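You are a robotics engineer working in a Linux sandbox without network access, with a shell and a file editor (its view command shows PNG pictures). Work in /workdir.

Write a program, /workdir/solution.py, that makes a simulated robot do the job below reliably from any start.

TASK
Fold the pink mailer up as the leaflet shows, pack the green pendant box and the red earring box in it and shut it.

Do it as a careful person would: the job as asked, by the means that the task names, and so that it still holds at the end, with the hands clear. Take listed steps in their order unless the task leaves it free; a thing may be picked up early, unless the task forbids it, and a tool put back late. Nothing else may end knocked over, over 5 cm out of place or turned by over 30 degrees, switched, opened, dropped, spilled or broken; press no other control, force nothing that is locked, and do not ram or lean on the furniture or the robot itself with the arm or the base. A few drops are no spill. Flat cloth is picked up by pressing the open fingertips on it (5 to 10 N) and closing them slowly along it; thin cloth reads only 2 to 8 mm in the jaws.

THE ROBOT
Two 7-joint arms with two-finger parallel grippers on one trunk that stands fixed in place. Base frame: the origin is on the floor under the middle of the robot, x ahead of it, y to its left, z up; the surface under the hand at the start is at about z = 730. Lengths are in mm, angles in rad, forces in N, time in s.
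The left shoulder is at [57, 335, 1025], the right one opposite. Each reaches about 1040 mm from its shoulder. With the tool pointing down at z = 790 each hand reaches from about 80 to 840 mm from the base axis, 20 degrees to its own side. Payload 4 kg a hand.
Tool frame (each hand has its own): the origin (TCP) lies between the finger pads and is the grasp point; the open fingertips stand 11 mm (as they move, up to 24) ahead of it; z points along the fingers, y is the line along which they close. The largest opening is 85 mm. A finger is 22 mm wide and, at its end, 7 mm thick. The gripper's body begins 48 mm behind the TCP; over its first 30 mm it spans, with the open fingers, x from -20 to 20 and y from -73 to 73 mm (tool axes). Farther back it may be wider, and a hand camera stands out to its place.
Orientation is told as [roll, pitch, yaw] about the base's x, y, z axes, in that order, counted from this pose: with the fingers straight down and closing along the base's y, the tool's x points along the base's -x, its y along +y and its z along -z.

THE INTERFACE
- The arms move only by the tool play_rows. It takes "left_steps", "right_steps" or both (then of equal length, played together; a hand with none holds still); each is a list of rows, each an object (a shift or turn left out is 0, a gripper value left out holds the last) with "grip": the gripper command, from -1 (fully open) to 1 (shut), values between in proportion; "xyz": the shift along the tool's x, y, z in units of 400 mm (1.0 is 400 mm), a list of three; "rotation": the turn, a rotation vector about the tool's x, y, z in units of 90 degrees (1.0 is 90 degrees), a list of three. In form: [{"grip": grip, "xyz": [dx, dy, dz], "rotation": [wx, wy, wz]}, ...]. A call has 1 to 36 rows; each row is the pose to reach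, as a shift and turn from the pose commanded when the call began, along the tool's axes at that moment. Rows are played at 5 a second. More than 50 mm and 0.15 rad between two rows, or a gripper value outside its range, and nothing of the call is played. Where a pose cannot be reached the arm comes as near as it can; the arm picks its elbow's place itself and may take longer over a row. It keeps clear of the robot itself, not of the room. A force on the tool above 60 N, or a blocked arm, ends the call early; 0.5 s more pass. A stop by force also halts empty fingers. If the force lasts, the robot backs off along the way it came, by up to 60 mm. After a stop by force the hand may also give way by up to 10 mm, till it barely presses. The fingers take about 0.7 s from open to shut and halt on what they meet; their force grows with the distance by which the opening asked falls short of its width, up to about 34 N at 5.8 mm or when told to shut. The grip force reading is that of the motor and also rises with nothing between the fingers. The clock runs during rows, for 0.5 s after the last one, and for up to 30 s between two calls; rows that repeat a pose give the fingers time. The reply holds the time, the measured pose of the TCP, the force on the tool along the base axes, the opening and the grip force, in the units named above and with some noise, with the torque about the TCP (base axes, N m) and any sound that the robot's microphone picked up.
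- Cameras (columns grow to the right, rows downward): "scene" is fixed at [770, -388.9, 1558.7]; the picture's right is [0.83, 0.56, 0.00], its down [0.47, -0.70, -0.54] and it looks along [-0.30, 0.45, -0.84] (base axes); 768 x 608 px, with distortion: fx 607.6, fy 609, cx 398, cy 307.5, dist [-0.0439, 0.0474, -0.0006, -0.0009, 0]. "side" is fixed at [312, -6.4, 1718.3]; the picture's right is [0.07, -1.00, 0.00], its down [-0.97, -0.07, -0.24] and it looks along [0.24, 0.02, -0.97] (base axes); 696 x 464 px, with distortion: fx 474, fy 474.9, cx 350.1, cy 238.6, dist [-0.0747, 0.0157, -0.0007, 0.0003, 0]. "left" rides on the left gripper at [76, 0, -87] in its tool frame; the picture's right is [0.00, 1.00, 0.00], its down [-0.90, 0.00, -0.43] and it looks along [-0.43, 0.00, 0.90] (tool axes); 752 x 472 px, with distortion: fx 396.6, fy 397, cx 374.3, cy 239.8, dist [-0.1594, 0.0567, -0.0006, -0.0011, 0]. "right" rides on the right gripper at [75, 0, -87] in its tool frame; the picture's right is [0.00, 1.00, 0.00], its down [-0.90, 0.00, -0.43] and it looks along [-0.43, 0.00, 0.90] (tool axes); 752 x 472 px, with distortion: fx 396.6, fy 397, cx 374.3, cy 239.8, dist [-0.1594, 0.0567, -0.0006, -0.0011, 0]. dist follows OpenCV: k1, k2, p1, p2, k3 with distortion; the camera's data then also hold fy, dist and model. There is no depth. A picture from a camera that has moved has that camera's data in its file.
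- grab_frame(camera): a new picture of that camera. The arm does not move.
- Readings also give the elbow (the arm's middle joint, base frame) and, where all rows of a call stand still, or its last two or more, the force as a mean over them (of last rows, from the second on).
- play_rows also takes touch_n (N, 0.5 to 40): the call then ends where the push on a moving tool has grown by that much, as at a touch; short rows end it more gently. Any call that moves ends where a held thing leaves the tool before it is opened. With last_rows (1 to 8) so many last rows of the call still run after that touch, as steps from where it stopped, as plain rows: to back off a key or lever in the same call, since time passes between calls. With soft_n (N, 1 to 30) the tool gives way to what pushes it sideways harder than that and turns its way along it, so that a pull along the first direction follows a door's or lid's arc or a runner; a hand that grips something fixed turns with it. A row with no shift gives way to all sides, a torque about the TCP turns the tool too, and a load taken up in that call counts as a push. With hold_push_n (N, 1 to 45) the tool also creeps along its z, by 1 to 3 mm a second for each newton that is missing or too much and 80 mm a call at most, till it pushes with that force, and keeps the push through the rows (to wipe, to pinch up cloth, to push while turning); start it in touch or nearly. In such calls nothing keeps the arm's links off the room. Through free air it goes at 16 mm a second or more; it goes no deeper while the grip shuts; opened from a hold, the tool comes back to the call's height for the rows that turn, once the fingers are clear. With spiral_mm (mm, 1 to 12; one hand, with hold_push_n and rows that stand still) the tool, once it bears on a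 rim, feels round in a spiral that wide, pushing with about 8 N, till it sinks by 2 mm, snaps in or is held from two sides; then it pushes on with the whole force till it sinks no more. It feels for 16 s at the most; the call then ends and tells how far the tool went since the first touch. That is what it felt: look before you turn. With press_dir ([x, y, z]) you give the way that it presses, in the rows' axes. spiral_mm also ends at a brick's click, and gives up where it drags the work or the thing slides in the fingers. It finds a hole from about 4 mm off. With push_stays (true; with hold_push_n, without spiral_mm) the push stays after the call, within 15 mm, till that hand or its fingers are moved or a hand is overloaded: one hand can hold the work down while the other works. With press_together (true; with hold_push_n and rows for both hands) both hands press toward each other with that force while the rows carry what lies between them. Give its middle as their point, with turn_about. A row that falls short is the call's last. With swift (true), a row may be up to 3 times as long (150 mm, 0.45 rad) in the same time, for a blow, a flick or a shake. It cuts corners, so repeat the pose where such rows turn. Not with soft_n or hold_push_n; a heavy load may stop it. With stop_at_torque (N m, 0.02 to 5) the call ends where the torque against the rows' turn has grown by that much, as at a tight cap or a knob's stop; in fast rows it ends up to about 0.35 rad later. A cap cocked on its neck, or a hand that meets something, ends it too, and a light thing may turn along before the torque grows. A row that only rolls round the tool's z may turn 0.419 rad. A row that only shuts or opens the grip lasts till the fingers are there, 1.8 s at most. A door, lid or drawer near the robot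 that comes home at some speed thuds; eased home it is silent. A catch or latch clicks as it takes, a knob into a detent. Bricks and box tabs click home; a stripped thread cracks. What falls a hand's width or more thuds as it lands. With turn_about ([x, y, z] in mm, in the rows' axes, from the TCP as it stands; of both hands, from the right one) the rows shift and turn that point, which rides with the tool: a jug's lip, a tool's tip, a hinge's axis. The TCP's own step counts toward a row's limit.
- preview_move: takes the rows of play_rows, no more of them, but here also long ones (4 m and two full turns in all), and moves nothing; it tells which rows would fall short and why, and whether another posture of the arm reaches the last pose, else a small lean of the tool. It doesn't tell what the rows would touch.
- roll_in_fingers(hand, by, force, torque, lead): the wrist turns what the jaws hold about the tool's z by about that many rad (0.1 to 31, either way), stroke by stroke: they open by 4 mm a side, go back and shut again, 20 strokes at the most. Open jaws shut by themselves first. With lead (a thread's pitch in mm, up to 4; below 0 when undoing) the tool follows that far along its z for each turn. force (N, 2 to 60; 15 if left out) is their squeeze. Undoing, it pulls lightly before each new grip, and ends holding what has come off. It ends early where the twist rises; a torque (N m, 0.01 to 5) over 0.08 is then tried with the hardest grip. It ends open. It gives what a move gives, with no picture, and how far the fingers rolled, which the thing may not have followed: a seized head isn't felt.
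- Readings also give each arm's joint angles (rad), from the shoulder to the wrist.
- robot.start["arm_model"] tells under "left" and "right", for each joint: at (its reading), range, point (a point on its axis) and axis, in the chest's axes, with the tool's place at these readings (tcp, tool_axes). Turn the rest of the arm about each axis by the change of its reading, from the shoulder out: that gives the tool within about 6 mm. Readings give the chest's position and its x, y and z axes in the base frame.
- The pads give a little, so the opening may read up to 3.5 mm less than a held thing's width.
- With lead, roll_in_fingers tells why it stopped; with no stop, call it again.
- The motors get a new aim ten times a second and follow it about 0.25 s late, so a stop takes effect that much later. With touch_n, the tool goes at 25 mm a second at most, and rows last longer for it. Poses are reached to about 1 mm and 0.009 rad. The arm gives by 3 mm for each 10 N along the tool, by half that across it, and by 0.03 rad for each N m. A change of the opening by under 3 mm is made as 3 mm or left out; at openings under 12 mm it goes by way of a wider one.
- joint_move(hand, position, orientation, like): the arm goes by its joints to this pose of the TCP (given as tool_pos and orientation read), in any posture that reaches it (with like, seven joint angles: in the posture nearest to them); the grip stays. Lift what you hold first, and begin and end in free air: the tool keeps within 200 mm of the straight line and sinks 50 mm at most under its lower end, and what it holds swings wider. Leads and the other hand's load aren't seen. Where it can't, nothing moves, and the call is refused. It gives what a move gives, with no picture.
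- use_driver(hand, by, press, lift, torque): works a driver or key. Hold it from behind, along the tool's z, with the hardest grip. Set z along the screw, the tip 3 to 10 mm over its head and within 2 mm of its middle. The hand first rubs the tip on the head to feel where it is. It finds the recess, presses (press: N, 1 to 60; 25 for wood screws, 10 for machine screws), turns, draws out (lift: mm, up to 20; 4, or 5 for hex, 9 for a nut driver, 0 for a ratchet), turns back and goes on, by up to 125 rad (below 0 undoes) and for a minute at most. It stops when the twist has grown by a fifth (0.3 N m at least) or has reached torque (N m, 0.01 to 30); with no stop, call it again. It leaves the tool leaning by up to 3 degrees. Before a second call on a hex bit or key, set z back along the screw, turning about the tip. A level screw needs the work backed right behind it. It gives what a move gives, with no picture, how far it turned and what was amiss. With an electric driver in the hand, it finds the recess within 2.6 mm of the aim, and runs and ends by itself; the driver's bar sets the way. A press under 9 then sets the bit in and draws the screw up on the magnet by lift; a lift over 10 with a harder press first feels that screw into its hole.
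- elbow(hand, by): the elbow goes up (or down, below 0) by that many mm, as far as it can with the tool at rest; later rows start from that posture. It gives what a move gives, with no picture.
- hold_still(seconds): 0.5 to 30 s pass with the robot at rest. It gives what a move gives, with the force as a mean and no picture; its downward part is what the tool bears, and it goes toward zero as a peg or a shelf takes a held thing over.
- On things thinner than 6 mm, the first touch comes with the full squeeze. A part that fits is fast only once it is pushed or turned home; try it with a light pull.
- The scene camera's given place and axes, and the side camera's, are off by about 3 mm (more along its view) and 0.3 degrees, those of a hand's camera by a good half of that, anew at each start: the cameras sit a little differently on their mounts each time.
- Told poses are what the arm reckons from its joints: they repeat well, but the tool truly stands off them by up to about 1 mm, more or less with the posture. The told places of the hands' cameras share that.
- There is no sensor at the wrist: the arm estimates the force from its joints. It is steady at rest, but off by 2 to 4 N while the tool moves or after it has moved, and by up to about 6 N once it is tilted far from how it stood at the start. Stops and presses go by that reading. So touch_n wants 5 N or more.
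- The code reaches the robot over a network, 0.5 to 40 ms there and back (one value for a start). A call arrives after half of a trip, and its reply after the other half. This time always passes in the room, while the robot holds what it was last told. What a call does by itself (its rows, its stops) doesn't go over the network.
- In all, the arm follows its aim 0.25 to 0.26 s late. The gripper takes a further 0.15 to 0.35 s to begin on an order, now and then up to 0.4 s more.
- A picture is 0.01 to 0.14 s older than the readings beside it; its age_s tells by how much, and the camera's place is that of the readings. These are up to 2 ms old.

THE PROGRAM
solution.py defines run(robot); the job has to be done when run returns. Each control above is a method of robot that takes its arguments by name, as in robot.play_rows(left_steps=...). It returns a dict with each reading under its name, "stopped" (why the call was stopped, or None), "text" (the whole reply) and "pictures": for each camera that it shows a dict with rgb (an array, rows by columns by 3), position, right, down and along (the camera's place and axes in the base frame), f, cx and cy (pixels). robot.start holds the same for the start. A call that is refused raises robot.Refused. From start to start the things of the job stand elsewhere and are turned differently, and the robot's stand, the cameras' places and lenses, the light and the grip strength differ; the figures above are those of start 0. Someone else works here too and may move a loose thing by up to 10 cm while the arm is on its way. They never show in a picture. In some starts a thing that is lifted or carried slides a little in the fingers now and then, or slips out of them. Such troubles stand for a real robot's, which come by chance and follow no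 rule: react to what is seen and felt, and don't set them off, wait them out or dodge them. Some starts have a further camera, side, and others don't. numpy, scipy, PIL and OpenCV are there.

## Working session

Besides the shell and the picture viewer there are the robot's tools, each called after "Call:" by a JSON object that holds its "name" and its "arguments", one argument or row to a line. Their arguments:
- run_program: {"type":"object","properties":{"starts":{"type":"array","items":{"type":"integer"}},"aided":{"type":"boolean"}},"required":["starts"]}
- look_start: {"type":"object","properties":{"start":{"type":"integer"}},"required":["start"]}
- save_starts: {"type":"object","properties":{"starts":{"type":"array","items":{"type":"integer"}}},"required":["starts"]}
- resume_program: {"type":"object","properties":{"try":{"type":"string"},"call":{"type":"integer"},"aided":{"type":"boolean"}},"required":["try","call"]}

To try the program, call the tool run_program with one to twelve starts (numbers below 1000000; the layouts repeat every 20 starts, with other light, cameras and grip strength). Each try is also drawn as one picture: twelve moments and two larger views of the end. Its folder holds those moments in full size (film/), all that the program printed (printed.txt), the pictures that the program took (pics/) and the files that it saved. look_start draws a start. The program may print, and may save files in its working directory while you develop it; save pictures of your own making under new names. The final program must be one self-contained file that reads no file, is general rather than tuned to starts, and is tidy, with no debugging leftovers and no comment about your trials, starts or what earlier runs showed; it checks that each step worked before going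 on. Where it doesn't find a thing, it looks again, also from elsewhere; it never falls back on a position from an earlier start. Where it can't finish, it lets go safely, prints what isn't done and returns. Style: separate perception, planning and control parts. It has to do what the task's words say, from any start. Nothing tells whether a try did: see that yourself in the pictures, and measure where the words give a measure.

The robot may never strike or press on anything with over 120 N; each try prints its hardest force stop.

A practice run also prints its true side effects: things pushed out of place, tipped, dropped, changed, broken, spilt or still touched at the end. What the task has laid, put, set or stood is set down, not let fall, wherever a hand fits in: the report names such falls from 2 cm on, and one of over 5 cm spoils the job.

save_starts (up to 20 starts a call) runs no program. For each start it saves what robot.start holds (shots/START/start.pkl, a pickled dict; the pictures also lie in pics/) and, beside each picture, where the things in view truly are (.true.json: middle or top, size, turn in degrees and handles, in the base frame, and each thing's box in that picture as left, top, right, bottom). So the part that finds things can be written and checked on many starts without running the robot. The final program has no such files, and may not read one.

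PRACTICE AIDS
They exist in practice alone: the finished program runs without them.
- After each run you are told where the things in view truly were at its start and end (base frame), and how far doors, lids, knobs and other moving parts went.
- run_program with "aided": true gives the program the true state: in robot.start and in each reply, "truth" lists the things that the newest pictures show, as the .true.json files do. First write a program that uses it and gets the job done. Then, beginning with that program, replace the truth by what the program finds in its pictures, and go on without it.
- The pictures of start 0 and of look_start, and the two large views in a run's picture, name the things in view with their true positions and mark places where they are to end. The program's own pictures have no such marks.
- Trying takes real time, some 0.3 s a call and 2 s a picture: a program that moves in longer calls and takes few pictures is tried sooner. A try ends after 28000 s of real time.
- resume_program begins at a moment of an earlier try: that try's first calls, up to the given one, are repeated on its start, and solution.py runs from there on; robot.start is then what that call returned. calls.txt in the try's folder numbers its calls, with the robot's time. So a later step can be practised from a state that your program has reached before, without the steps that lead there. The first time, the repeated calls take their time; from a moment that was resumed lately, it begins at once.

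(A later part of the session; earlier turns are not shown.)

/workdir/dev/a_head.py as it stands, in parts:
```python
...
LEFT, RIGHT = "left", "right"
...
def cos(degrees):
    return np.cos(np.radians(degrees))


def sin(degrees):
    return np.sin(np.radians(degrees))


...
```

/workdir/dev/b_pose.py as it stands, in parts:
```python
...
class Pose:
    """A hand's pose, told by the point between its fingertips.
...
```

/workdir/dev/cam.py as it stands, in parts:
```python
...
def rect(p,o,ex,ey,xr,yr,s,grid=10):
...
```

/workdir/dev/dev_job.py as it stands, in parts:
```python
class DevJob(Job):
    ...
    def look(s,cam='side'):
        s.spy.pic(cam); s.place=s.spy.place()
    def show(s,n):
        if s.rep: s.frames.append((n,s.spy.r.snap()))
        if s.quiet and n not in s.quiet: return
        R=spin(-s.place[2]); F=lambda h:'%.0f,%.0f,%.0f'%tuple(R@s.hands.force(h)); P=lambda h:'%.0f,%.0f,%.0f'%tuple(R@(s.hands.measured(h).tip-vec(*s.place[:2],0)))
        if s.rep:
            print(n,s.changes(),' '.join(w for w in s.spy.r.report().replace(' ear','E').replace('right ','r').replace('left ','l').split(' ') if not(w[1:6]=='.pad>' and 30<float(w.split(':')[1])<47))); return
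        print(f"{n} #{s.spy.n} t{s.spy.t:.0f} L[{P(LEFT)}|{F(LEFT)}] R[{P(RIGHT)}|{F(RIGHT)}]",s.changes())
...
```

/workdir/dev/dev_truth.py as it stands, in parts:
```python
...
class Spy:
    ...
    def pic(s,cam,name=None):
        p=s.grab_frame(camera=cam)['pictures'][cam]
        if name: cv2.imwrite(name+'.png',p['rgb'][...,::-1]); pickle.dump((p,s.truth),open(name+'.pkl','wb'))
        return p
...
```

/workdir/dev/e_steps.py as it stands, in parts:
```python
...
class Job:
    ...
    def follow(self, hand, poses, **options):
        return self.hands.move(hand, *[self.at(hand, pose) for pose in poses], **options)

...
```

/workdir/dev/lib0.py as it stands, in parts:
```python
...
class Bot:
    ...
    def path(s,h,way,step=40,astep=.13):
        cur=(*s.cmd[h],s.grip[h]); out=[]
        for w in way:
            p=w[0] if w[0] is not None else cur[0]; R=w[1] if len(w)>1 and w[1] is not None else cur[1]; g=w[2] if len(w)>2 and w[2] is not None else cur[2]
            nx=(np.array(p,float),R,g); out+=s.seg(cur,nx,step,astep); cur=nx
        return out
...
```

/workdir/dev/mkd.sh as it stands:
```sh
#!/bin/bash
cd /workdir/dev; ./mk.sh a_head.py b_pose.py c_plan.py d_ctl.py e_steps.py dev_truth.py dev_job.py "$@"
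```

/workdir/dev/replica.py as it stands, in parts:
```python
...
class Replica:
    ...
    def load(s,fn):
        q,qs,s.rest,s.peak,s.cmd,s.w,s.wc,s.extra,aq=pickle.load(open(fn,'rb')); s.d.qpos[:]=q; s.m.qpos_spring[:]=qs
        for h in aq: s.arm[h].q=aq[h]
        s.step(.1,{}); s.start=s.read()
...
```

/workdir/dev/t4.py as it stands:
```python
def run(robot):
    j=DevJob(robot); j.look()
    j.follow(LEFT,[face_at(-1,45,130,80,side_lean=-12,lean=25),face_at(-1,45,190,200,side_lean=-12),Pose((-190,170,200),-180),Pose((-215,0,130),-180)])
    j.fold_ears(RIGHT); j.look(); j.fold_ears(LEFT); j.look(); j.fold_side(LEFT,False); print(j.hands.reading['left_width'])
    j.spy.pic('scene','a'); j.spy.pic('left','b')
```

```bash
cd /workdir/dev; cat replica.py sim.py s1.py s2.py; cat ../runs/036*/printed.txt; ls ../runs/036*/ ../runs/036*/pics
```

```text
"""My own rough MuJoCo model of the blank and two floating hands (bench frame), with the robot's API, for trying paths."""
import numpy as np, mujoco, pickle, cv2
from scipy.spatial.transform import Rotation as Rot
import model as Md, geo
TB=np.array([[0.,-1,0],[1,0,0],[0,0,1]]); ZT=np.array([0,0,730.])
LEN=dict(front=160,back=160,lid=143,flap=133,ear=60,outer=110,top=102,inner=102,wing=96)
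LONG={'front':'front wall','back':'back wall','lid':'lid','flap':'tuck flap','outer':'outer wall','top':'wall top','inner':'inner wall','wing':'lid wing','ear':'ear'}
def f(a): return ' '.join(f'{x:.6f}' for x in np.ravel(a))
def quat(R): return Rot.from_matrix(R).as_quat()[[3,0,1,2]]
def mat(q): return Rot.from_quat(np.array(q)[[1,2,3,0]]).as_matrix()
class Refused(Exception): pass
class Replica:
    Refused=Refused
    def __init__(s,place,K=2.8e-5,mu=.37,boxes=(),rev=-10,start=18):
        meshes='';s.K=K
        def geom(n,poly,tag=''):
            nonlocal meshes
            v=[(x,y,z) for x,y in poly for z in(0,2.6)]; meshes+=f'<mesh name="{n}{tag}" vertex="{f(np.array(v)/1e3)}"/>'
            return f'<geom name="{n}{tag}" type="mesh" mesh="{n}{tag}" density="190" contype="1" conaffinity="7"/>'
        def rect(n,x0,x1,y0,y1,tag): return f'<geom name="{n}{tag}" type="box" pos="{f(np.array([(x0+x1)/2,(y0+y1)/2,1.3])/1e3)}" size="{f(np.abs([x1-x0,y1-y0,2.6])/2e3)}" density="190" contype="1" conaffinity="7"/>'
        def body(n):
            par,piv,ax,poly=Md.PANELS[n]; k=n.split()[-1]; sg=-1 if n.startswith('left') else 1
            if par is None:
                g='<freejoint name="floor"/>'+rect(n,-74.5,74.5,-54,54,'')
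                for sg in(1,-1):
                    g+=rect(n,sg*79,sg*83,-54,54,f'#{sg}')
                    for a,b in((-54,-39),(-17,17),(39,54)): g+=rect(n,sg*74.5,sg*79,a,b,f'#{sg}{a}')
            else:
                g=f'<joint name="{n}" type="hinge" pos="{f(np.array([*piv,1.3])/1e3)}" axis="{ax[0]} {ax[1]} 0" range="{rev} 179" stiffness="{K*LEN[k]*57.3}" damping="{K*LEN[k]*57.3*.05}" armature="1.5e-4"/>'
                if k=='inner':
                    poly=[(x if abs(x)<200 else sg*217,y) for x,y in poly]; g+=rect(n,sg*217,sg*219,20,36,'#a')+rect(n,sg*217,sg*219,-20,-36,'#b')
                if k=='outer': poly=[(x if abs(x)>84 else sg*84.4,y) for x,y in poly]
                if k in('front','back'): poly=[(x,y if abs(y)!=54 else np.sign(y)*55.4) for x,y in poly]
                g+=geom(n,poly)
            return f'<body name="{n}">{g}'+''.join(body(c) for c,v in Md.PANELS.items() if v[0]==n)+'</body>'
        B=body('floor'); s.hb=Md.hand_boxes(85); half=(len([b for b in s.hb if b[3] in('pad','fing','knuck','foll','coup','drv')]))//2
        eq=''
        for h in('left','right'):
            gs=['','','']
            for i,(c,R,hh,nm) in enumerate(s.hb):
                gs[(1+i//half) if nm in('pad','fing') else 0]+=f'<geom name="{h[0].upper()}.{nm}#{i}" type="box" size="{f(hh/1e3)}" pos="{f(c/1e3)}" quat="{f(quat(R if np.linalg.det(R)>0 else R*[1,-1,1]))}" mass="0" contype="2" conaffinity="4"/>'
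            ine=lambda m,I:f'<inertial pos="0 0 0" mass="{m}" diaginertia="{I} {I} {I}"/>'
            B+=f'<body name="{h}" gravcomp="1">'+ine(1,.01)+''.join(f'<joint name="{h}{i}" type="slide" axis="{f(np.eye(3)[i])}" stiffness="{1800}" damping="110" frictionloss="1"/>' for i in range(3))+f'<joint name="{h}r" type="ball" stiffness="33" damping="1.2"/>'+gs[0]
            for j,sg in((1,1),(2,-1)): B+=f'<body name="{h}f{j}" gravcomp="1">'+ine(.2,1e-3)+f'<joint name="{h}f{j}" type="slide" axis="0 {sg} 0" range="-0.0425 0" damping="100"/>{gs[j]}</body>'
            B+='</body>'; eq+=f'<joint joint1="{h}f1" joint2="{h}f2" solref="0.004 1" solimp="0.99 0.999 0.001"/>'
        s.boxes=boxes
        for n,sz,p in boxes: B+=f'<body name="{n}" pos="{p[0]/1e3} {p[1]/1e3} {sz[2]/2e3}" euler="0 0 {p[2]}"><freejoint/><geom name="{n}" type="box" size="{f(np.array(sz)/2e3)}" mass=".03" contype="1" conaffinity="7"/></body>'
        xml=f'''<mujoco><option timestep="0.002" integrator="implicitfast" cone="elliptic" impratio="100"><flag multiccd="enable"/></option>
        <default><geom friction="{mu} .005 .0001" solref="0.004 1" solimp="0.97 0.995 0.0005"/><joint solreflimit="0.005 1"/></default><asset>{meshes}</asset>
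        <worldbody><geom name="table" type="plane" size="2 2 .1" contype="4" conaffinity="3"/>{B}</worldbody><equality>{eq}</equality></mujoco>'''
        s.m=m=mujoco.MjModel.from_xml_string(xml); s.d=d=mujoco.MjData(m); s.half=half
        m.geom_sameframe[:]=0; m.dof_armature[:3]=.2; m.dof_armature[3:6]=6e-4; mujoco.mj_setConst(m,d)
            if m.body(b).name.startswith(('left','right')) and ' ' not in m.body(b).name: m.body_bvhadr[b]=-1
        m.opt.disableflags|=mujoco.mjtDisableBit.mjDSBL_MIDPHASE
        d.qpos[:7]=[place[0]/1e3,place[1]/1e3,0,*quat(Md.turn((0,0,1),place[2]))]
        s.names=[n for n in Md.PANELS if n!='floor']; s.qa=np.array([m.joint(n).qposadr[0] for n in s.names]); s.rest=np.zeros(len(s.names)); s.peak=s.rest.copy()
        s.cmd={};s.w={};s.wc={};s.extra={};s.arm={};s.touch={};s.frames=[];s.warn={};s.startno=start
        for h,p in(('left',(-284,559,254)),('right',(200,505,264))):
            s.cmd[h]=(np.array(p,float),np.array([[0.,-1,0],[-1,0,0],[0,0,-1]])); s.w[h]=s.wc[h]=85.; s.extra[h]=np.zeros(3); s.arm[h]=geo.Arm(h,start); s.aim(h,*s.cmd[h]); a=m.joint(h+'0').qposadr[0]; d.qpos[a:a+7]=m.qpos_spring[a:a+7]
        s.step(.3,{}); s.start=s.read()
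    def save(s,fn): pickle.dump((s.d.qpos.copy(),s.m.qpos_spring.copy(),s.rest,s.peak,s.cmd,s.w,s.wc,s.extra,{h:a.q for h,a in s.arm.items()}),open(fn,'wb'))
    def load(s,fn):
        q,qs,s.rest,s.peak,s.cmd,s.w,s.wc,s.extra,aq=pickle.load(open(fn,'rb')); s.d.qpos[:]=q; s.m.qpos_spring[:]=qs
        for h in aq: s.arm[h].q=aq[h]
        s.step(.1,{}); s.start=s.read()
    def aim(s,h,p,R):
        a=s.m.joint(h+'0').qposadr[0]; s.m.qpos_spring[a:a+3]=(p+s.extra[h])/1e3; s.m.qpos_spring[a+3:a+7]=quat(R)
    def pose(s,h):
        a=s.m.joint(h+'0').qposadr[0]; return s.d.qpos[a:a+3]*1e3,mat(s.d.qpos[a+3:a+7])
    def width(s,h): return float(np.clip(85+2e3*s.d.joint(h+'f1').qpos[0],0,85))
    def force(s,h):
        a=s.m.joint(h+'0').qposadr[0]; return (s.d.qpos[a:a+3]-s.m.qpos_spring[a:a+3])*1800
    def step(s,T,goal,push=None):
        m,d=s.m,s.d; n=max(1,int(round(T/.01))); st={h:(*s.cmd[h],Rot.from_matrix(s.cmd[h][1].T@goal[h][1]).as_rotvec()) for h in goal}
        for i in range(1,n+1):
            for h in('left','right'):
                if h in goal: p,R,rv=st[h]; s.cmd[h]=(p+(goal[h][0]-p)*i/n,R@Rot.from_rotvec(rv*i/n).as_matrix())
                if push and h in goal:
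                    u=s.cmd[h][1]@push[1]; s.extra[h]=s.extra[h]+u*np.clip((push[0]+s.force(h)@u)*2,-60,60)*.01
                if h in goal or i==1: s.aim(h,*s.cmd[h])
                w=s.width(h); s.wc[h]+=np.clip(s.w[h]-s.wc[h],-1.2,1.2); tgt=s.wc[h]-(6 if s.w[h]==0 and s.wc[h]<1 else 0)
                for j in'12': d.qfrc_applied[m.joint(h+'f'+j).dofadr[0]]=np.clip((tgt-w)*5.9,-34,34)
                if abs(w-getattr(s,'lw'+h,-9))>.3:
                    setattr(s,'lw'+h,w); g0=m.geom(f'{h[0].upper()}.pad#0').id
                    for k,(c,R,hh,nm) in enumerate(Md.hand_boxes(w)[:2*s.half]):
                        g=m.geom(f'{h[0].upper()}.{nm}#{k}').id
                        if nm in('pad','fing'): m.geom_pos[g][2]=c[2]/1e3
                        else: m.geom_pos[g]=c/1e3; m.geom_quat[g]=quat(R if np.linalg.det(R)>0 else R*[1,-1,1]); m.geom_size[g]=hh/1e3; m.geom_rbound[g]=np.linalg.norm(hh)/1e3
            th=np.degrees(d.qpos[s.qa]); up=np.maximum(.623*th-4.2-s.rest,0); dn=np.maximum(s.rest-th-np.maximum(9,.33*(s.peak-th)),0)
            s.rest=s.rest+(up-dn)*.01; s.peak=np.maximum(s.peak,s.rest); m.qpos_spring[s.qa]=np.radians(s.rest)
            mujoco.mj_step(m,d,5)
            if i%5==0:
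                acc={}; F=np.zeros(6)
                for k in range(d.ncon):
                    c=d.contact[k]; a,b=sorted(m.geom(g).name.split('#')[0] for g in c.geom)
                    if b=='table' and a[1]!='.': continue
                    mujoco.mj_contactForce(m,d,k,F); acc[a+'>'+b]=acc.get(a+'>'+b,0)+F[0]
                for k,v in acc.items():
                    if v>.15: s.touch[k]=max(s.touch.get(k,0),v)
    def angles(s): return dict(zip(s.names,np.degrees(s.d.qpos[s.qa])))
    def snap(s):
        p=s.d.qpos[:3]*1e3; R=mat(s.d.qpos[3:7]); Rz=Md.turn((0,0,1),Rot.from_matrix(R).as_euler('ZYX',degrees=True)[0])
        return s.angles(),[(R.T@(s.pose(h)[0]-p),R.T@s.pose(h)[1],s.width(h)) for h in('left','right')]
    def read(s,stopped=None):
        r={'t':s.d.time,'stopped':stopped,'text':'','pictures':{}}
        for h in('left','right'):
            p,R=s.pose(h); r[h+'_tool_pos']=TB.T@(p+ZT); r[h+'_orientation']=Rot.from_matrix(TB.T@R@geo.R0).as_euler('xyz'); r[h+'_width']=s.width(h); r[h+'_ft_force']=TB.T@s.force(h)
        R=mat(s.d.qpos[3:7]); T=[dict(name='pink mailer',centre=TB.T@(s.d.qpos[:3]*1e3+ZT),yaw=Rot.from_matrix(R).as_euler('ZYX',degrees=True)[0]-90,tilt=round(np.degrees(np.arccos(min(1,R[2,2])))))]
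        for n,a in s.angles().items(): w=n.split(); T.append(dict(name='pink mailer '+' '.join(w[:-1]+[LONG[w[-1]]]),now=a))
        for n,sz,p in s.boxes: b=s.d.body(n); R=b.xmat.reshape(3,3); T.append(dict(name=n,centre=TB.T@(b.xpos*1e3+ZT),yaw=np.degrees(np.arctan2(R[1,0],R[0,0]))-90,size=sz,tilt=round(np.degrees(np.arccos(min(1,R[2,2]))))))
        r['truth']=T; return r
    def note(s,k,v,low=True):
        if k not in s.warn or (v<s.warn[k])==low: s.warn[k]=round(float(v),2)
    def check(s,moved):
        for h in moved:
            p,R=s.cmd[h]; a=s.arm[h]; e,mg=a.ik(TB.T@(p+ZT),TB.T@R)
            if e>1: s.note(h[0]+' ik',e,False)
            if mg.min()<.06: s.note(f'{h[0]} j{mg.argmin()+1}',mg.min())
            dist=np.linalg.norm(a.P[5]-a.P[1])
            if dist>712: s.note(h[0]+' stretch',dist,False)
        W=[geo.world_pts((*s.cmd[h],s.width(h)))[0][::5] for h in('left','right')]
        if np.linalg.norm(s.cmd['left'][0]-s.cmd['right'][0])<330:
            g=geo.cKDTree(W[0]).query(W[1],distance_upper_bound=40)[0].min()
            if g<40: s.note('hands',g)
        for h,P in zip('lr',W):
            g=np.hypot(np.maximum(P[:,1]-130,0),np.maximum(np.abs(P[:,2]-158)-8,0)).min()
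            if g<25: s.note(h+' plate',g)
    def play_rows(s,left_steps=None,right_steps=None,hold_push_n=None,press_dir=(0,0,1),push_stays=False,touch_n=None,**kw):
        S={h:v for h,v in(('left',left_steps),('right',right_steps)) if v}; c0={}
        for h in S:
            if np.abs(s.extra[h]).max()>0: s.cmd[h]=(s.cmd[h][0]+s.extra[h],s.cmd[h][1]); s.extra[h]=np.zeros(3)
            c0[h]=s.cmd[h]
        F0={h:s.force(h) for h in S}
        for i in range(len(list(S.values())[0])):
            goal={}
            for h,v in S.items():
                p,R=c0[h]; goal[h]=(p+R@np.array(v[i]['xyz'])*400,R@Rot.from_rotvec(np.array(v[i]['rotation'])*np.pi/2).as_matrix()); s.w[h]=(1-v[i]['grip'])*42.5
                dp=np.linalg.norm(goal[h][0]-s.cmd[h][0]); da=Rot.from_matrix(goal[h][1].T@s.cmd[h][1]).magnitude()
                if dp>50*(3 if kw.get('swift') else 1) or da>(.45 if kw.get('swift') else .15): raise Refused(f'row {dp} {da}')
            if touch_n:
                h=list(S)[0]; n=int(np.ceil(dp/.5))+1; a,Ra=s.cmd[h]
                for k in range(1,n+1):
                    s.step(.02,{h:(a+(goal[h][0]-a)*k/n,goal[h][1])})
                    if np.linalg.norm(s.force(h)-F0[h])>touch_n: s.step(.5,{}); s.cmd[h]=(s.pose(h)[0].copy(),s.cmd[h][1]); s.step(.2,{}); return s.read('touch')
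            else: s.step(.2,goal,(hold_push_n,np.array(press_dir)) if hold_push_n else None)
            s.check(S)
            if max(np.linalg.norm(s.force(h)) for h in S)>60: return s.read('force')
        s.step(.5,{}); return s.read()
    def hold_still(s,seconds): s.step(seconds,{}); return s.read()
    def grab_frame(s,camera): r=s.read(); r['pictures']={camera:{}}; return r
    def report(s):
        t=' '.join(f'{k}:{v:.1f}' for k,v in s.touch.items())+(f'  !!{s.warn}' if s.warn else ''); s.touch={}; s.warn={}; return t
def film(frames,fn,view=(90,0),cols=5,size=300,scale=.75,centre=(0,40,110)):
    ims=[]
    for name,(ang,hands) in frames:
        im=geo.render(ang,hands,views=(view,),size=size,scale=scale,centre=np.array(centre)); cv2.putText(im,str(name),(4,14),0,.5,(0,0,200),1); ims.append(im)
    while len(ims)%cols: ims.append(ims[0]*0+255)
    cv2.imwrite(fn,np.vstack([np.hstack(ims[i:i+cols]) for i in range(0,len(ims),cols)]))
import sys,time,numpy as np; sys.path.insert(0,'/workdir/dev')
import replica as RP
def load(*extra):
    G={}; exec(compile(''.join(open('/workdir/dev/'+f).read() for f in('a_head.py','b_pose.py','c_plan.py','d_ctl.py','e_steps.py','dev_truth.py','dev_job.py')+extra),'sol','exec'),G); return G
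from sim import *
G=load()
r=RP.Replica((-125,426,6)); j=G['DevJob'](r); j.look(); j.raise_front_wall(); j.look(); j.slide_to((-127,400,0)); j.raise_back_wall(); j.look(); j.overbend_walls(); r.save('/tmp/a3.pkl')
from sim import *
G=load('t4.py')
r=RP.Replica((-125,426,6)); r.load('/tmp/a3.pkl'); G['DevJob'].quiet=('held','ear','squeezed'); G['Spy'].pic=lambda s,*a:s.grab_frame(camera='side'); G['run'](r)
start #4 t322 L[-81,-5,100|0,0,-0] R[83,-14,85|1,1,-0] front=90 LBE=90 LFE=90 LI=108 LO=90 LT=70 lid=-1 RBE=81 RFE=84 RW=-1 |-122 400 -1 w0,44
held #8 t327 L[-81,-5,100|-0,1,-1] R[52,-8,5|2,-3,38] back=87 front=87 RFE=73 |-119 396 -1 w0,0
in 89.7 69.6 107.5 tabX 73.3 z 3.0 [ 2. -0.  0.] -204.6 []
71.0 89.8 69.6 107.6 tabX 73.4 z 3.0 [ 5.  0. -0.] -207.9 []
72.0 89.8 69.6 107.6 tabX 73.4 z 3.0 [ 5.  1. -1.] -208.0 []
73.0 89.8 69.5 108.5 tabX 74.3 z 3.0 [ 7.  0. -1.] -208.9 []
74.0 89.8 69.5 108.6 tabX 74.4 z 2.9 [ 8.  0. -1.] -209.2 []
75.0 89.8 69.5 108.7 tabX 74.6 z 2.9 [ 8.  0. -1.] -209.3 []
76.0 89.8 69.5 108.7 tabX 74.6 z 2.9 [10.  1. -2.] -209.4 []
77.0 89.8 69.5 108.7 tabX 74.6 z 2.9 [12.  0. -2.] -210.0 []
78.0 89.8 69.5 108.8 tabX 74.7 z 2.9 [14.  1. -2.] -210.2 []
79.0 89.8 69.5 108.8 tabX 74.7 z 2.9 [14.  1. -2.] -210.3 []
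80.0 89.8 69.5 108.9 tabX 74.8 z 2.9 [16.  0. -2.] -210.7 []
81.0 89.8 69.4 109.0 tabX 74.8 z 2.9 [17.  0. -2.] -211.5 []
82.0 89.8 69.4 109.0 tabX 74.8 z 2.9 [18.  0. -2.] -211.9 []
83.0 89.8 69.4 109.0 tabX 74.8 z 2.9 [18.  1. -2.] -212.5 []
82.0 89.8 69.4 109.1 tabX 74.9 z 2.9 [17. -0. -3.] -212.5 []
80.0 89.8 69.4 109.1 tabX 74.9 z 2.9 [14. -0. -2.] -212.4 []
78.0 89.8 69.4 109.1 tabX 74.9 z 2.9 [11.  1. -2.] -212.3 []
76.0 89.9 69.4 109.1 tabX 74.9 z 2.9 [ 8. -1. -1.] -212.0 []
74.0 89.9 69.4 109.1 tabX 74.9 z 2.9 [ 5. -1.  0.] -211.6 []
72.0 89.8 69.4 109.1 tabX 74.9 z 2.9 [2. 1. 1.] -211.1 []
../runs/036_start18/:
calls.txt
film
film.png
pics
printed.txt
solution.py

../runs/036_start18/pics:
201_side.json
201_side.png
202_left.json
202_left.png
203_scene.json
203_scene.png
204_side.json
204_side.png
```

View /workdir/runs/036_start18/pics/202_left.png

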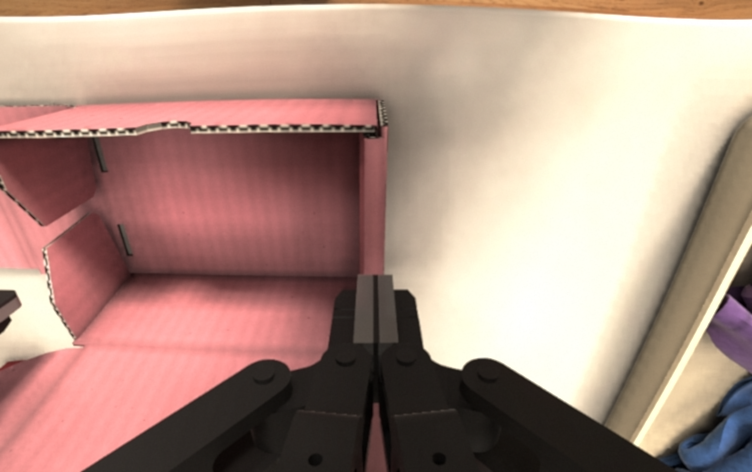

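```bash
cd /workdir; python3 -c "
import json
t=json.load(open('shots/18/pics/000_scene.true.json'))
print(json.dumps(t)[:6000])
"; tail -8 runs/035_start18/calls.txt; cat runs/035_start18/printed.txt
```

```text
{"time_s": 0.0, "things": [{"name": "pink mailer", "centre": [426.0, 125.0, 731.0], "size": [166.0, 108.0, 3.0], "yaw": -84.0, "tilt": 0, "foot_top_z": [730.0, 733.0], "box": [448, 334, 537, 436]}, {"name": "green pendant box", "centre": [702.0, -121.0, 740.0], "size": [50.0, 72.0, 20.0], "yaw": -113.0, "tilt": 0, "foot_top_z": [730.0, 750.0], "box": [379, 206, 414, 247]}, {"name": "pink mailer inside", "top": [430.0, 125.0, 733.0], "size": [122.0, 81.0], "yaw": -84.0}, {"name": "red earring box", "centre": [562.0, -76.0, 741.0], "size": [46.0, 46.0, 22.0], "yaw": -82.0, "tilt": 0, "foot_top_z": [730.0, 752.0]}, {"name": "pink mailer left back ear", "centre": [500.0, 237.0, 731.0], "handles": [[494.0, 255.0, 731.0]], "moves": "turns", "axis": [0.99, 0.1, 0.0], "pivot": [504.0, 213.0, 731.0], "now": 0.0, "shut_open": [90.0, 0.0], "box": [408, 404, 447, 441]}, {"name": "pink mailer back wall", "centre": [512.0, 134.0, 731.0], "moves": "turns", "axis": [0.1, -0.99, 0.0], "pivot": [479.0, 131.0, 731.0], "now": -0.0, "shut_open": [90.0, 0.0], "box": [410, 327, 475, 415]}, {"name": "pink mailer left lid wing", "centre": [586.0, 238.0, 731.0], "handles": [[594.0, 263.0, 731.0]], "moves": "turns", "axis": [0.99, 0.1, 0.0], "pivot": [587.0, 214.0, 731.0], "now": 0.0, "shut_open": [90.0, 0.0], "box": [355, 383, 411, 421]}, {"name": "pink mailer left outer wall", "centre": [414.0, 240.0, 731.0], "moves": "turns", "axis": [0.99, 0.1, 0.0], "pivot": [417.0, 208.0, 731.0], "now": -0.0, "shut_open": [90.0, 0.0], "box": [436, 416, 514, 473]}, {"name": "pink mailer left wall top",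 "centre": [410.0, 276.0, 731.0], "moves": "turns", "axis": [0.99, 0.1, 0.0], "pivot": [410.0, 272.0, 731.0], "now": 0.0, "shut_open": [90.0, 0.0], "box": [437, 452, 502, 474]}, {"name": "pink mailer lid", "centre": [596.0, 143.0, 731.0], "moves": "turns", "axis": [0.1, -0.99, 0.0], "pivot": [544.0, 137.0, 731.0], "now": -0.0, "shut_open": [90.0, 0.0], "box": [351, 314, 437, 400]}, {"name": "pink mailer left inner wall", "centre": [406.0, 311.0, 731.0], "handles": [[404.0, 335.0, 731.0]], "moves": "turns", "axis": [0.99, 0.1, 0.0], "pivot": [410.0, 279.0, 731.0], "now": 0.0, "shut_open": [90.0, 0.0], "box": [427, 456, 501, 512]}, {"name": "folded teal t-shirt", "centre": [515.0, -252.0, 760.0], "size": [163.0, 178.0, 20.0], "yaw": -89.0, "tilt": 0, "foot_top_z": [750.0, 770.0], "box": [475, 216, 488, 226]}, {"name": "pink mailer left front ear", "centre": [330.0, 219.0, 731.0], "handles": [[332.0, 238.0, 731.0]], "moves": "turns", "axis": [0.99, 0.1, 0.0], "pivot": [331.0, 195.0, 731.0], "now": -0.0, "shut_open": [90.0, 0.0], "box": [510, 434, 553, 470]}, {"name": "pink mailer right back ear", "centre": [521.0, 31.0, 731.0], "handles": [[519.0, 12.0, 731.0]], "moves": "turns", "axis": [-0.99, -0.1, 0.0], "pivot": [521.0, 55.0, 731.0], "now": 0.0, "shut_open": [90.0, 0.0], "box": [442, 307, 480, 335]}, {"name": "pink mailer tuck flap", "centre": [677.0, 151.0, 731.0], "handles": [[698.0, 153.0, 731.0]], "moves": "turns", "axis": [0.1, -0.99, 0.0], "pivot": [648.0, 148.0, 731.0], "now": -0.0, "shut_open": [90.0, 0.0], "box": [324, 310, 379, 380]}, {"name": "pink mailer front wall", "centre": [340.0, 116.0, 731.0], "moves": "turns", "axis": [-0.1, 0.99, 0.0], "pivot": [372.0, 119.0, 731.0], "now": 0.0, "shut_open": [90.0, 0.0], "box": [515, 352, 574, 446]}]}
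150 309.1 s play_rows
151 310.1 s play_rows
152 314.6 s hold_still
153 316.7 s play_rows
154 318.4 s play_rows
155 321.9 s hold_still
156 324.8 s play_rows
157 324.8 s grab_frame
start #4 t304 L[-80,-4,10|1,2,0] R[81,1,56|-0,1,12] back=89 front=91 LFE=90 LI=108 LO=90 LT=70 lid=-4 RBE=84 RFE=88 RW=-1 |-123 400 0 w41,47
over #5 t306 L[-79,-4,74|1,1,1] R[81,0,56|-0,1,12]  |-123 400 0 w0,47
    69.6 108.0 []
64 #6 t307 L[-79,-3,70|0,-1,14] R[81,0,56|-1,1,11]  |-123 400 0 w0,47
    70.0 107.5 []
58 #7 t308 L[-79,-3,69|-2,-3,30] R[81,0,56|-1,1,11]  |-123 400 0 w0,47
    70.4 107.1 []
52 #8 t309 L[-79,-3,69|-4,-4,45] R[81,0,56|-1,2,11] LI=107 |-123 400 0 w0,47
    70.7 106.8 []
46 #9 t310 L[-79,-3,69|-6,-5,58] R[81,0,56|-1,2,11] LT=71 |-123 400 0 w0,47
    70.9 106.6 []
held #10 t315 L[-79,-3,69|-6,-5,58] R[81,0,56|-0,1,11]  |-122 400 0 w0,47
    70.9 106.5 []
off #11 t317 L[-80,-4,100|1,0,-0] R[81,1,56|-0,1,11]  |-122 400 0 w0,47
    69.8 107.5 []
off #13 t322 L[-80,-4,100|0,0,-0] R[84,-16,85|1,1,-0] front=90 lid=-1 RBE=81 RFE=84 |-122 400 -1 w0,44
    69.8 107.5 []
```

```bash
cd /workdir/dev; cat > /tmp/z.py <<'E'
import sys,json,cv2,numpy as np
sys.path.insert(0,'/workdir/dev')
import cam
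def load(fn):
    p=json.load(open(fn+'.json')); p['rgb']=cv2.imread(fn+'.png')[...,::-1]; return p
p=load('/workdir/runs/036_start18/pics/202_left'); print({k:v for k,v in p.items() if k!='rgb'})
im=p['rgb'][...,::-1]
a=cv2.resize(im[120:270,70:170],None,fx=6,fy=6,interpolation=cv2.INTER_CUBIC)
b=cv2.resize(im[90:240,320:420],None,fx=6,fy=6,interpolation=cv2.INTER_CUBIC)
cv2.imwrite('/workdir/view/z.png',np.hstack([a,b]))
E
python3 /tmp/z.py; grep -il "click\|heard\|micro" ../runs/*/printed.txt; ls ../runs/*/pics/*left*.png ../runs/*/pics/*right*.png ../runs/*/*.png | grep -v film.png | wc -l
```

```text
{'position': [314.3, 203.6, 937.5], 'right': [-0.0056, 1.0, -0.0005], 'down': [0.8785, 0.0051, 0.4776], 'along': [0.4776, 0.0022, -0.8785], 'f': 396.6, 'cx': 374.3, 'cy': 239.8, 'fy': 397.0, 'dist': [-0.1594, 0.0567, -0.0006, -0.0011, 0], 'model': 'radial', 'age_s': 0.105}
92
```

View /workdir/view/z.png

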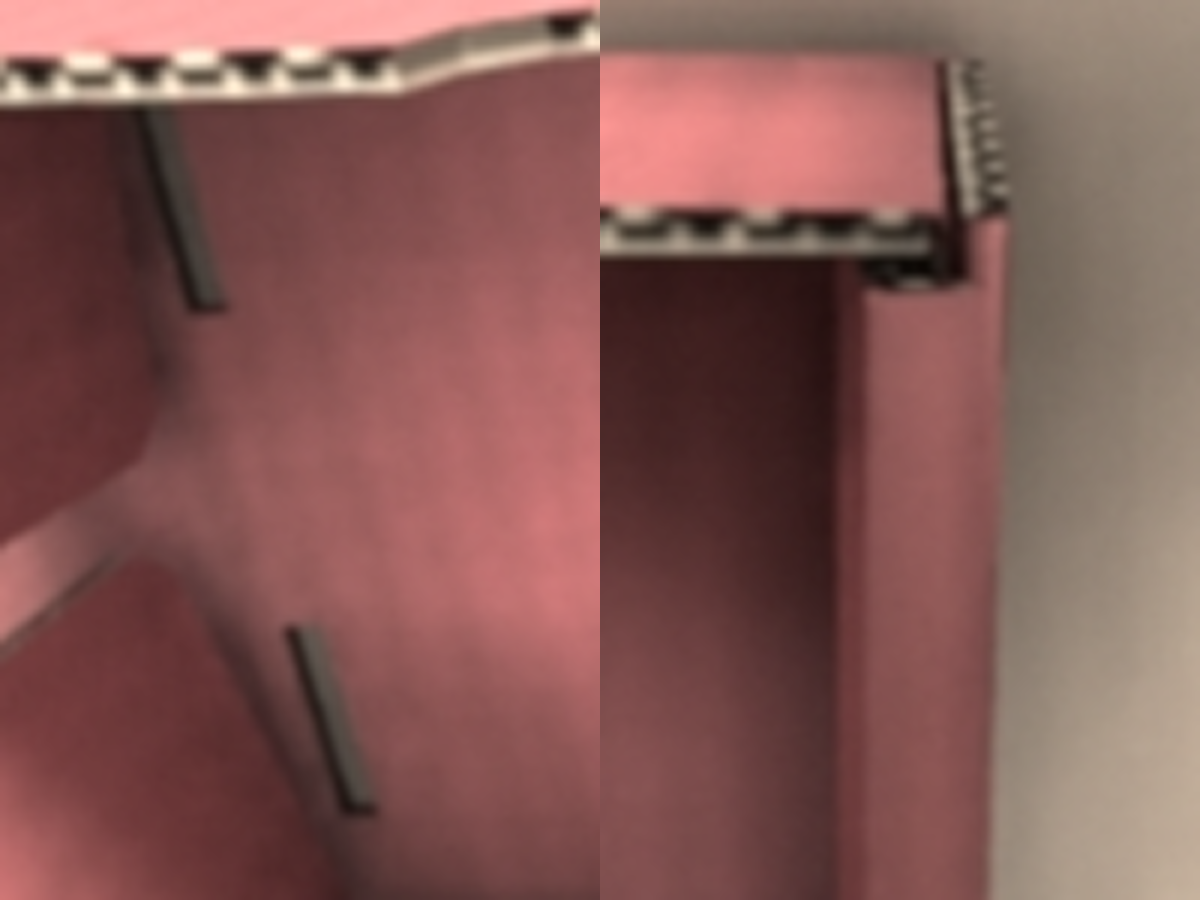

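```bash
cd /workdir/dev; cat > t6.py <<'E'
def run(robot):
    j=DevJob(robot); h=j.hands; j.look(); j.show('start')
    j.follow(LEFT,[Pose((-81,-5,150),0),Pose((-300,-5,200),0)])
    j.follow(RIGHT,[Pose((84,-16,130),-270,(0,0),85),Pose((-119,0,130),-270,(30,0),85),Pose((-119,0,86),-270,(30,0),85)]); j.spy.pic('right','a')
    j.follow(RIGHT,[Pose((-119,0,130),-270,(30,0),85),Pose((-60,0,130),-270,(0,0),85),Pose((130,0,130),-270,(-20,0),85),Pose((200,0,130),-270,(-20,0),85),Pose((200,0,30),-270,(-20,0),85)]); j.spy.pic('right','b'); j.show('end')
E
./mkd.sh t6.py
```

```text
ok
```

Call:
{"name": "resume_program", "arguments": {
  "try": "035_start18",
  "call": 155,
  "aided": true
}}

```text
start 18: the program ran to its end; ended at 331 s after 6 calls; force stops 0; side effects: none; picture: runs/037_start18/film.png
truly, at the start (base frame, mm): pink mailer middle [426.0, 125.0, 731.0], turned -84.0 degrees; green pendant box middle [702.0, -121.0, 740.0], turned -113.0 degrees; pink mailer inside top [430.0, 125.0, 733.0], turned -84.0 degrees; red earring box middle [562.0, -76.0, 741.0], turned -82.0 degrees; pink mailer left back ear middle [500.0, 237.0, 731.0], turned to 0.0 degrees (shut 90.0, open 0.0); pink mailer back wall middle [512.0, 134.0, 731.0], turned to -0.0 degrees (shut 90.0, open 0.0); pink mailer left lid wing middle [586.0, 238.0, 731.0], turned to 0.0 degrees (shut 90.0, open 0.0); pink mailer left outer wall middle [414.0, 240.0, 731.0], turned to -0.0 degrees (shut 90.0, open 0.0); pink mailer left wall top middle [410.0, 276.0, 731.0], turned to 0.0 degrees (shut 90.0, open 0.0); pink mailer lid middle [596.0, 143.0, 731.0], turned to -0.0 degrees (shut 90.0, open 0.0); pink mailer left inner wall middle [406.0, 311.0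, 731.0], turned to 0.0 degrees (shut 90.0, open 0.0); folded teal t-shirt middle [515.0, -252.0, 760.0], turned -89.0 degrees; pink mailer left front ear middle [330.0, 219.0, 731.0], turned to -0.0 degrees (shut 90.0, open 0.0); pink mailer right back ear middle [521.0, 31.0, 731.0], turned to 0.0 degrees (shut 90.0, open 0.0); pink mailer tuck flap middle [677.0, 151.0, 731.0], turned to -0.0 degrees (shut 90.0, open 0.0); pink mailer front wall middle [340.0, 116.0, 731.0], turned to 0.0 degrees (shut 90.0, open 0.0)
truly, at the end (base frame, mm): pink mailer middle [400.0, 123.0, 732.0], turned -91.0 degrees; green pendant box middle [702.0, -121.0, 740.0], turned -113.0 degrees; pink mailer inside top [404.0, 123.0, 733.0], turned -91.0 degrees; red earring box middle [562.0, -76.0, 741.0], turned -82.0 degrees; pink mailer right inner wall middle [398.0, -64.0, 732.0], turned to 0.3 degrees (shut 90.0, open 0.0); pink mailer right wall top middle [398.0, -28.0, 731.0], turned to -0.0 degrees (shut 90.0, open 0.0); pink mailer right outer wall middle [399.0, 7.0, 732.0], turned to -0.0 degrees (shut 90.0, open 0.0); pink mailer right front ear middle [369.0, 41.0, 763.0], turned to 83.9 degrees (shut 90.0, open 0.0); pink mailer right back ear middle [434.0, 39.0, 766.0], turned to 80.6 degrees (shut 90.0, open 0.0); pink mailer right lid wing middle [472.0, 27.0, 847.0], turned to -1.2 degrees (shut 90.0, open 0.0); pink mailer front wall middle [346.0, 124.0, 764.0], turned to 89.5 degrees (shut 90.0, open 0.0); pink mailer back wall middle [459.0, 123.0, 764.0], turned to 81.6 degrees (shut 90.0, open 0.0); folded teal t-shirt middle [523.0, -248.0, 740.0], turned -91.0 degrees; folded teal t-shirt middle [515.0, -252.0, 760.0], turned -89.0 degrees; pink mailer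 lid middle [472.0, 123.0, 848.0], turned to -1.5 degrees (shut 90.0, open 0.0); purple t-shirt middle [446.0, 535.0, 754.0], its own corners (two of the hem, then the upper outer ends) [[402.0, 557.0, 735.0], [434.0, 553.0, 736.0], [384.0, 566.0, 737.0], [477.0, 481.0, 735.0]], the middle of its top edge [454.0, 604.0, 736.0], 28% lying open
truly, parts that move: pink mailer left back ear turns from 90 (shut) to 0 (open) degrees: 0 at the start, 0 to 89.6 on the way, 89.6 at the end; pink mailer back wall turns from 90 (shut) to 0 (open) degrees: -0 at the start, -0 to 87.3 on the way, 81.6 at the end; pink mailer left lid wing turns from 90 (shut) to 0 (open) degrees: 0 at the start, -1 to 0.1 on the way, -1 at the end; pink mailer left outer wall turns from 90 (shut) to 0 (open) degrees: -0 at the start, -0 to 89.8 on the way, 89.7 at the end; pink mailer left wall top turns from 90 (shut) to 0 (open) degrees: 0 at the start, 0 to 69.8 on the way, 69.8 at the end; pink mailer lid turns from 90 (shut) to 0 (open) degrees: -0 at the start, -1.5 to -0 on the way, -1.5 at the end; pink mailer left inner wall turns from 90 (shut) to 0 (open) degrees: 0 at the start, 0 to 107.5 on the way, 107.4 at the end; pink mailer left front ear turns from 90 (shut) to 0 (open) degrees: -0 at the start, -0 to 89.5 on the way, 89.5 at the end
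start #1 t322 L[-81,-5,100|0,0,-0] R[83,-14,85|1,1,-0] front=90 LBE=90 LFE=90 LI=108 LO=90 LT=70 lid=-1 RBE=81 RFE=84 RW=-1 |-122 400 -1 w0,44
  #3 play_rows: stopped in row 8 (right hand): the arm was blocked (hand on something outside); the commanded pose i 
end #6 t331 L[-299,-5,201|2,1,-0] R[200,-3,28|-1,0,2] back=82 |-123 400 -1 w0,85
```

```bash
cd /workdir/runs/037_start18; python3 -c "
import cv2,numpy as np
a=cv2.imread('a.png');b=cv2.imread('b.png');cv2.imwrite('/workdir/view/z.png',np.vstack([a,b]))"; cat pics/*right.json
```

```text
{"position": [412.1, 134.3, 897.5], "right": [-0.9952, 0.0197, -0.0963], "down": [-0.0688, 0.5604, 0.8254], "along": [0.0702, 0.828, -0.5564], "f": 396.6, "cx": 374.3, "cy": 239.8, "fy": 397.0, "dist": [-0.1594, 0.0567, -0.0006, -0.0011, 0], "model": "radial", "age_s": 0.114}{"position": [394.6, -115.6, 876.5], "right": [-0.9997, 0.015, 0.0213], "down": [0.0171, 0.9946, 0.1023], "along": [-0.0197, 0.1026, -0.9945], "f": 396.6, "cx": 374.3, "cy": 239.8, "fy": 397.0, "dist": [-0.1594, 0.0567, -0.0006, -0.0011, 0], "model": "radial", "age_s": 0.091}
```

View /workdir/view/z.png

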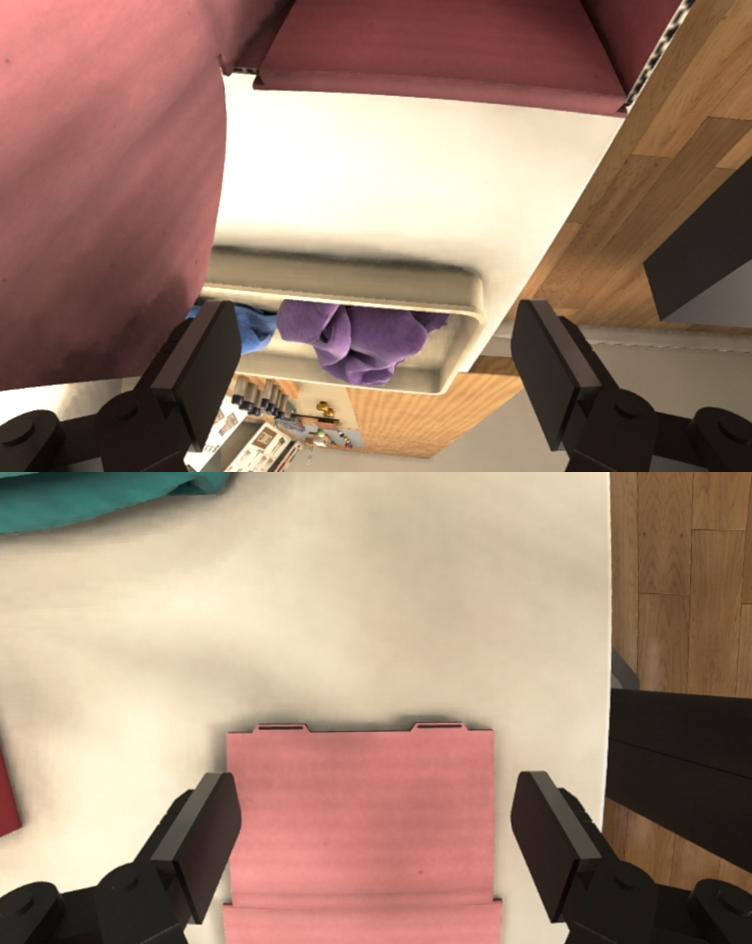

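```bash
cd /workdir/dev; cat > /tmp/z.py <<'E'
import sys,json,cv2,numpy as np,pickle
sys.path.insert(0,'/workdir/dev')
import cam
p,t=pickle.load(open('/workdir/runs/037_start18/b.pkl','rb'))
m=t['pink mailer']; print(m, t['pink mailer right inner wall'])
a=np.radians(m['yaw']); ex=np.array([np.cos(a),np.sin(a),0]); ey=np.array([-np.sin(a),np.cos(a),0])
o=np.array([*m['centre'][:2],732.6])
im=cam.rect(p,o,ey,ex,(-55,55),(200,230),11,grid=0)
im2=cam.rect(p,o,ey,ex,(-55,55),(200,230),11,grid=5)
im3=cam.rect(p,o,ey,ex,(-55,55),(140,165),11,grid=5)
cv2.imwrite('/workdir/view/z.png',np.vstack([im,im2,im3]))
E
python3 /tmp/z.py
```

```text
{'name': 'pink mailer', 'centre': [400.0, 123.0, 732.0], 'size': [166.0, 108.0, 3.0], 'yaw': -91.0, 'tilt': 0, 'foot_top_z': [730.0, 733.0]} {'name': 'pink mailer right inner wall', 'centre': [398.0, -64.0, 732.0], 'handles': [[398.0, -88.0, 732.0]], 'moves': 'turns', 'axis': [-1.0, 0.01, 0.0], 'pivot': [398.0, -32.0, 731.0], 'now': 0.3, 'shut_open': [90.0, 0.0]}
```

View /workdir/view/z.png

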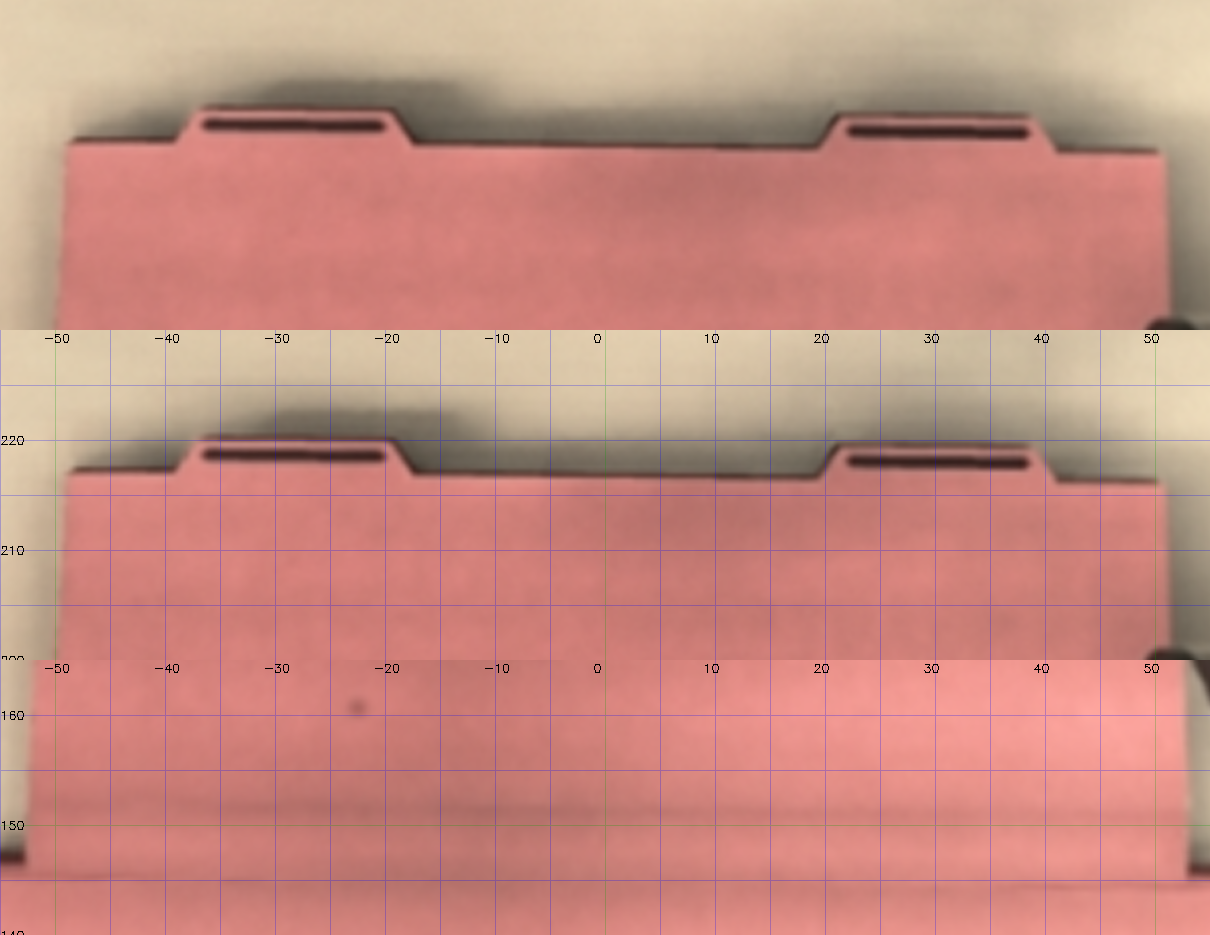

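```bash
cd /workdir; ls runs/0*/pics/*left.png runs/0*/pics/*right.png | tr '\n' ' '; ls runs/*/*.pkl | tr '\n' ' '
```

```text
runs/002_start18/pics/000_left.png runs/002_start18/pics/000_right.png runs/002_start18/pics/003_left.png runs/002_start18/pics/006_left.png runs/002_start18/pics/008_left.png runs/002_start18/pics/010_left.png runs/002_start18/pics/014_right.png runs/002_start18/pics/017_right.png runs/002_start18/pics/019_right.png runs/003_start18/pics/000_left.png runs/003_start18/pics/000_right.png runs/004_start18/pics/000_left.png runs/004_start18/pics/000_right.png runs/005_start18/pics/000_left.png runs/005_start18/pics/000_right.png runs/006_start18/pics/070_right.png runs/006_start18/pics/072_right.png runs/006_start18/pics/078_right.png runs/006_start18/pics/080_right.png runs/006_start18/pics/082_right.png runs/006_start18/pics/085_right.png runs/006_start18/pics/088_right.png runs/006_start18/pics/091_right.png runs/007_start18/pics/000_left.png runs/007_start18/pics/000_right.png runs/007_start18/pics/007_right.png runs/007_start18/pics/029_right.png runs/008_start18/pics/000_left.png runs/008_start18/pics/000_right.png runs/009_start18/pics/000_left.png runs/009_start18/pics/000_right.png runs/011_start18/pics/000_left.png runs/011_start18/pics/000_right.png runs/011_start18/pics/026_right.png runs/014_start18/pics/000_left.png runs/014_start18/pics/000_right.png runs/015_start18/pics/000_left.png runs/015_start18/pics/000_right.png runs/016_start18/pics/000_left.png runs/016_start18/pics/000_right.png runs/017_start18/pics/000_left.png runs/017_start18/pics/000_right.png runs/018_start18/pics/000_left.png runs/018_start18/pics/000_right.png runs/019_start18/pics/000_left.png runs/019_start18/pics/000_right.png runs/020_start18/pics/000_left.png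 runs/020_start18/pics/000_right.png runs/021_start18/pics/135_left.png runs/022_start18/pics/136_left.png runs/023_start18/pics/124_left.png runs/024_start18/pics/116_left.png runs/025_start18/pics/117_left.png runs/026_start18/pics/117_left.png runs/027_start18/pics/117_left.png runs/028_start18/pics/137_left.png runs/028_start18/pics/149_left.png runs/029_start18/pics/132_left.png runs/030_start18/pics/141_left.png runs/031_start18/pics/141_left.png runs/032_start18/pics/155_left.png runs/033_start18/pics/172_left.png runs/033_start18/pics/182_left.png runs/033_start18/pics/183_right.png runs/034_start18/pics/173_left.png runs/034_start18/pics/182_left.png runs/035_start18/pics/186_left.png runs/035_start18/pics/200_left.png runs/036_start18/pics/202_left.png runs/037_start18/pics/204_right.png runs/037_start18/pics/206_right.png runs/002_start18/fr.pkl runs/002_start18/g1.pkl runs/002_start18/g2.pkl runs/002_start18/g3.pkl runs/002_start18/lid.pkl runs/002_start18/lw.pkl runs/002_start18/s.pkl runs/002_start18/sd.pkl runs/002_start18/top.pkl runs/003_start18/s1.pkl runs/004_start18/s1.pkl runs/006_start18/s1.pkl runs/007_start18/s1.pkl runs/008_start18/s1.pkl runs/009_start18/s1.pkl runs/011_start18/r0.pkl runs/019_start18/comp.pkl runs/021_start18/a.pkl runs/021_start18/b.pkl runs/028_start18/a.pkl runs/033_start18/a.pkl runs/033_start18/b.pkl runs/034_start18/a.pkl runs/035_start18/a.pkl runs/037_start18/a.pkl runs/037_start18/b.pkl 
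```

```bash
cd /workdir/dev; cat > /tmp/z.py <<'E'
import sys,json,cv2,numpy as np,pickle
sys.path.insert(0,'/workdir/dev')
import cam
rows=[]
for n in ('fr','sd','top','g1'):
    d=pickle.load(open(f'/workdir/runs/002_start18/{n}.pkl','rb'))
    p=d[0] if isinstance(d,tuple) else d
    if 'rgb' not in p: print(n,p.keys()); continue
    print(n,p['position'],p['along'])
    a=np.radians(-84); ex=np.array([np.cos(a),np.sin(a),0]); ey=np.array([-np.sin(a),np.cos(a),0])
    o=np.array([426,125,732.6])
    rows.append(np.hstack([cam.rect(p,o,ex,ey,(-95,-65),(10,45),10,grid=5),cam.rect(p,o,ex,ey,(65,95),(10,45),10,grid=5)]))
cv2.imwrite('/workdir/view/z.png',np.vstack([np.hstack(rows[:2]),np.hstack(rows[2:4])]) if len(rows)>3 else np.vstack(rows))
E
python3 /tmp/z.py
```

```text
fr [375.4 119.9 930. ] [ 0.0012  0.0047 -1.    ]
sd [ 3.3130e+02 -1.3000e+00  1.7385e+03] [ 0.2126  0.0766 -0.9741]
top [ 485.7  131.9 1150.2] [ 0.0017  0.005  -1.    ]
g1 [ 375.  -106.2 1026.6] [ 0.4287  0.8896 -0.1577]
```

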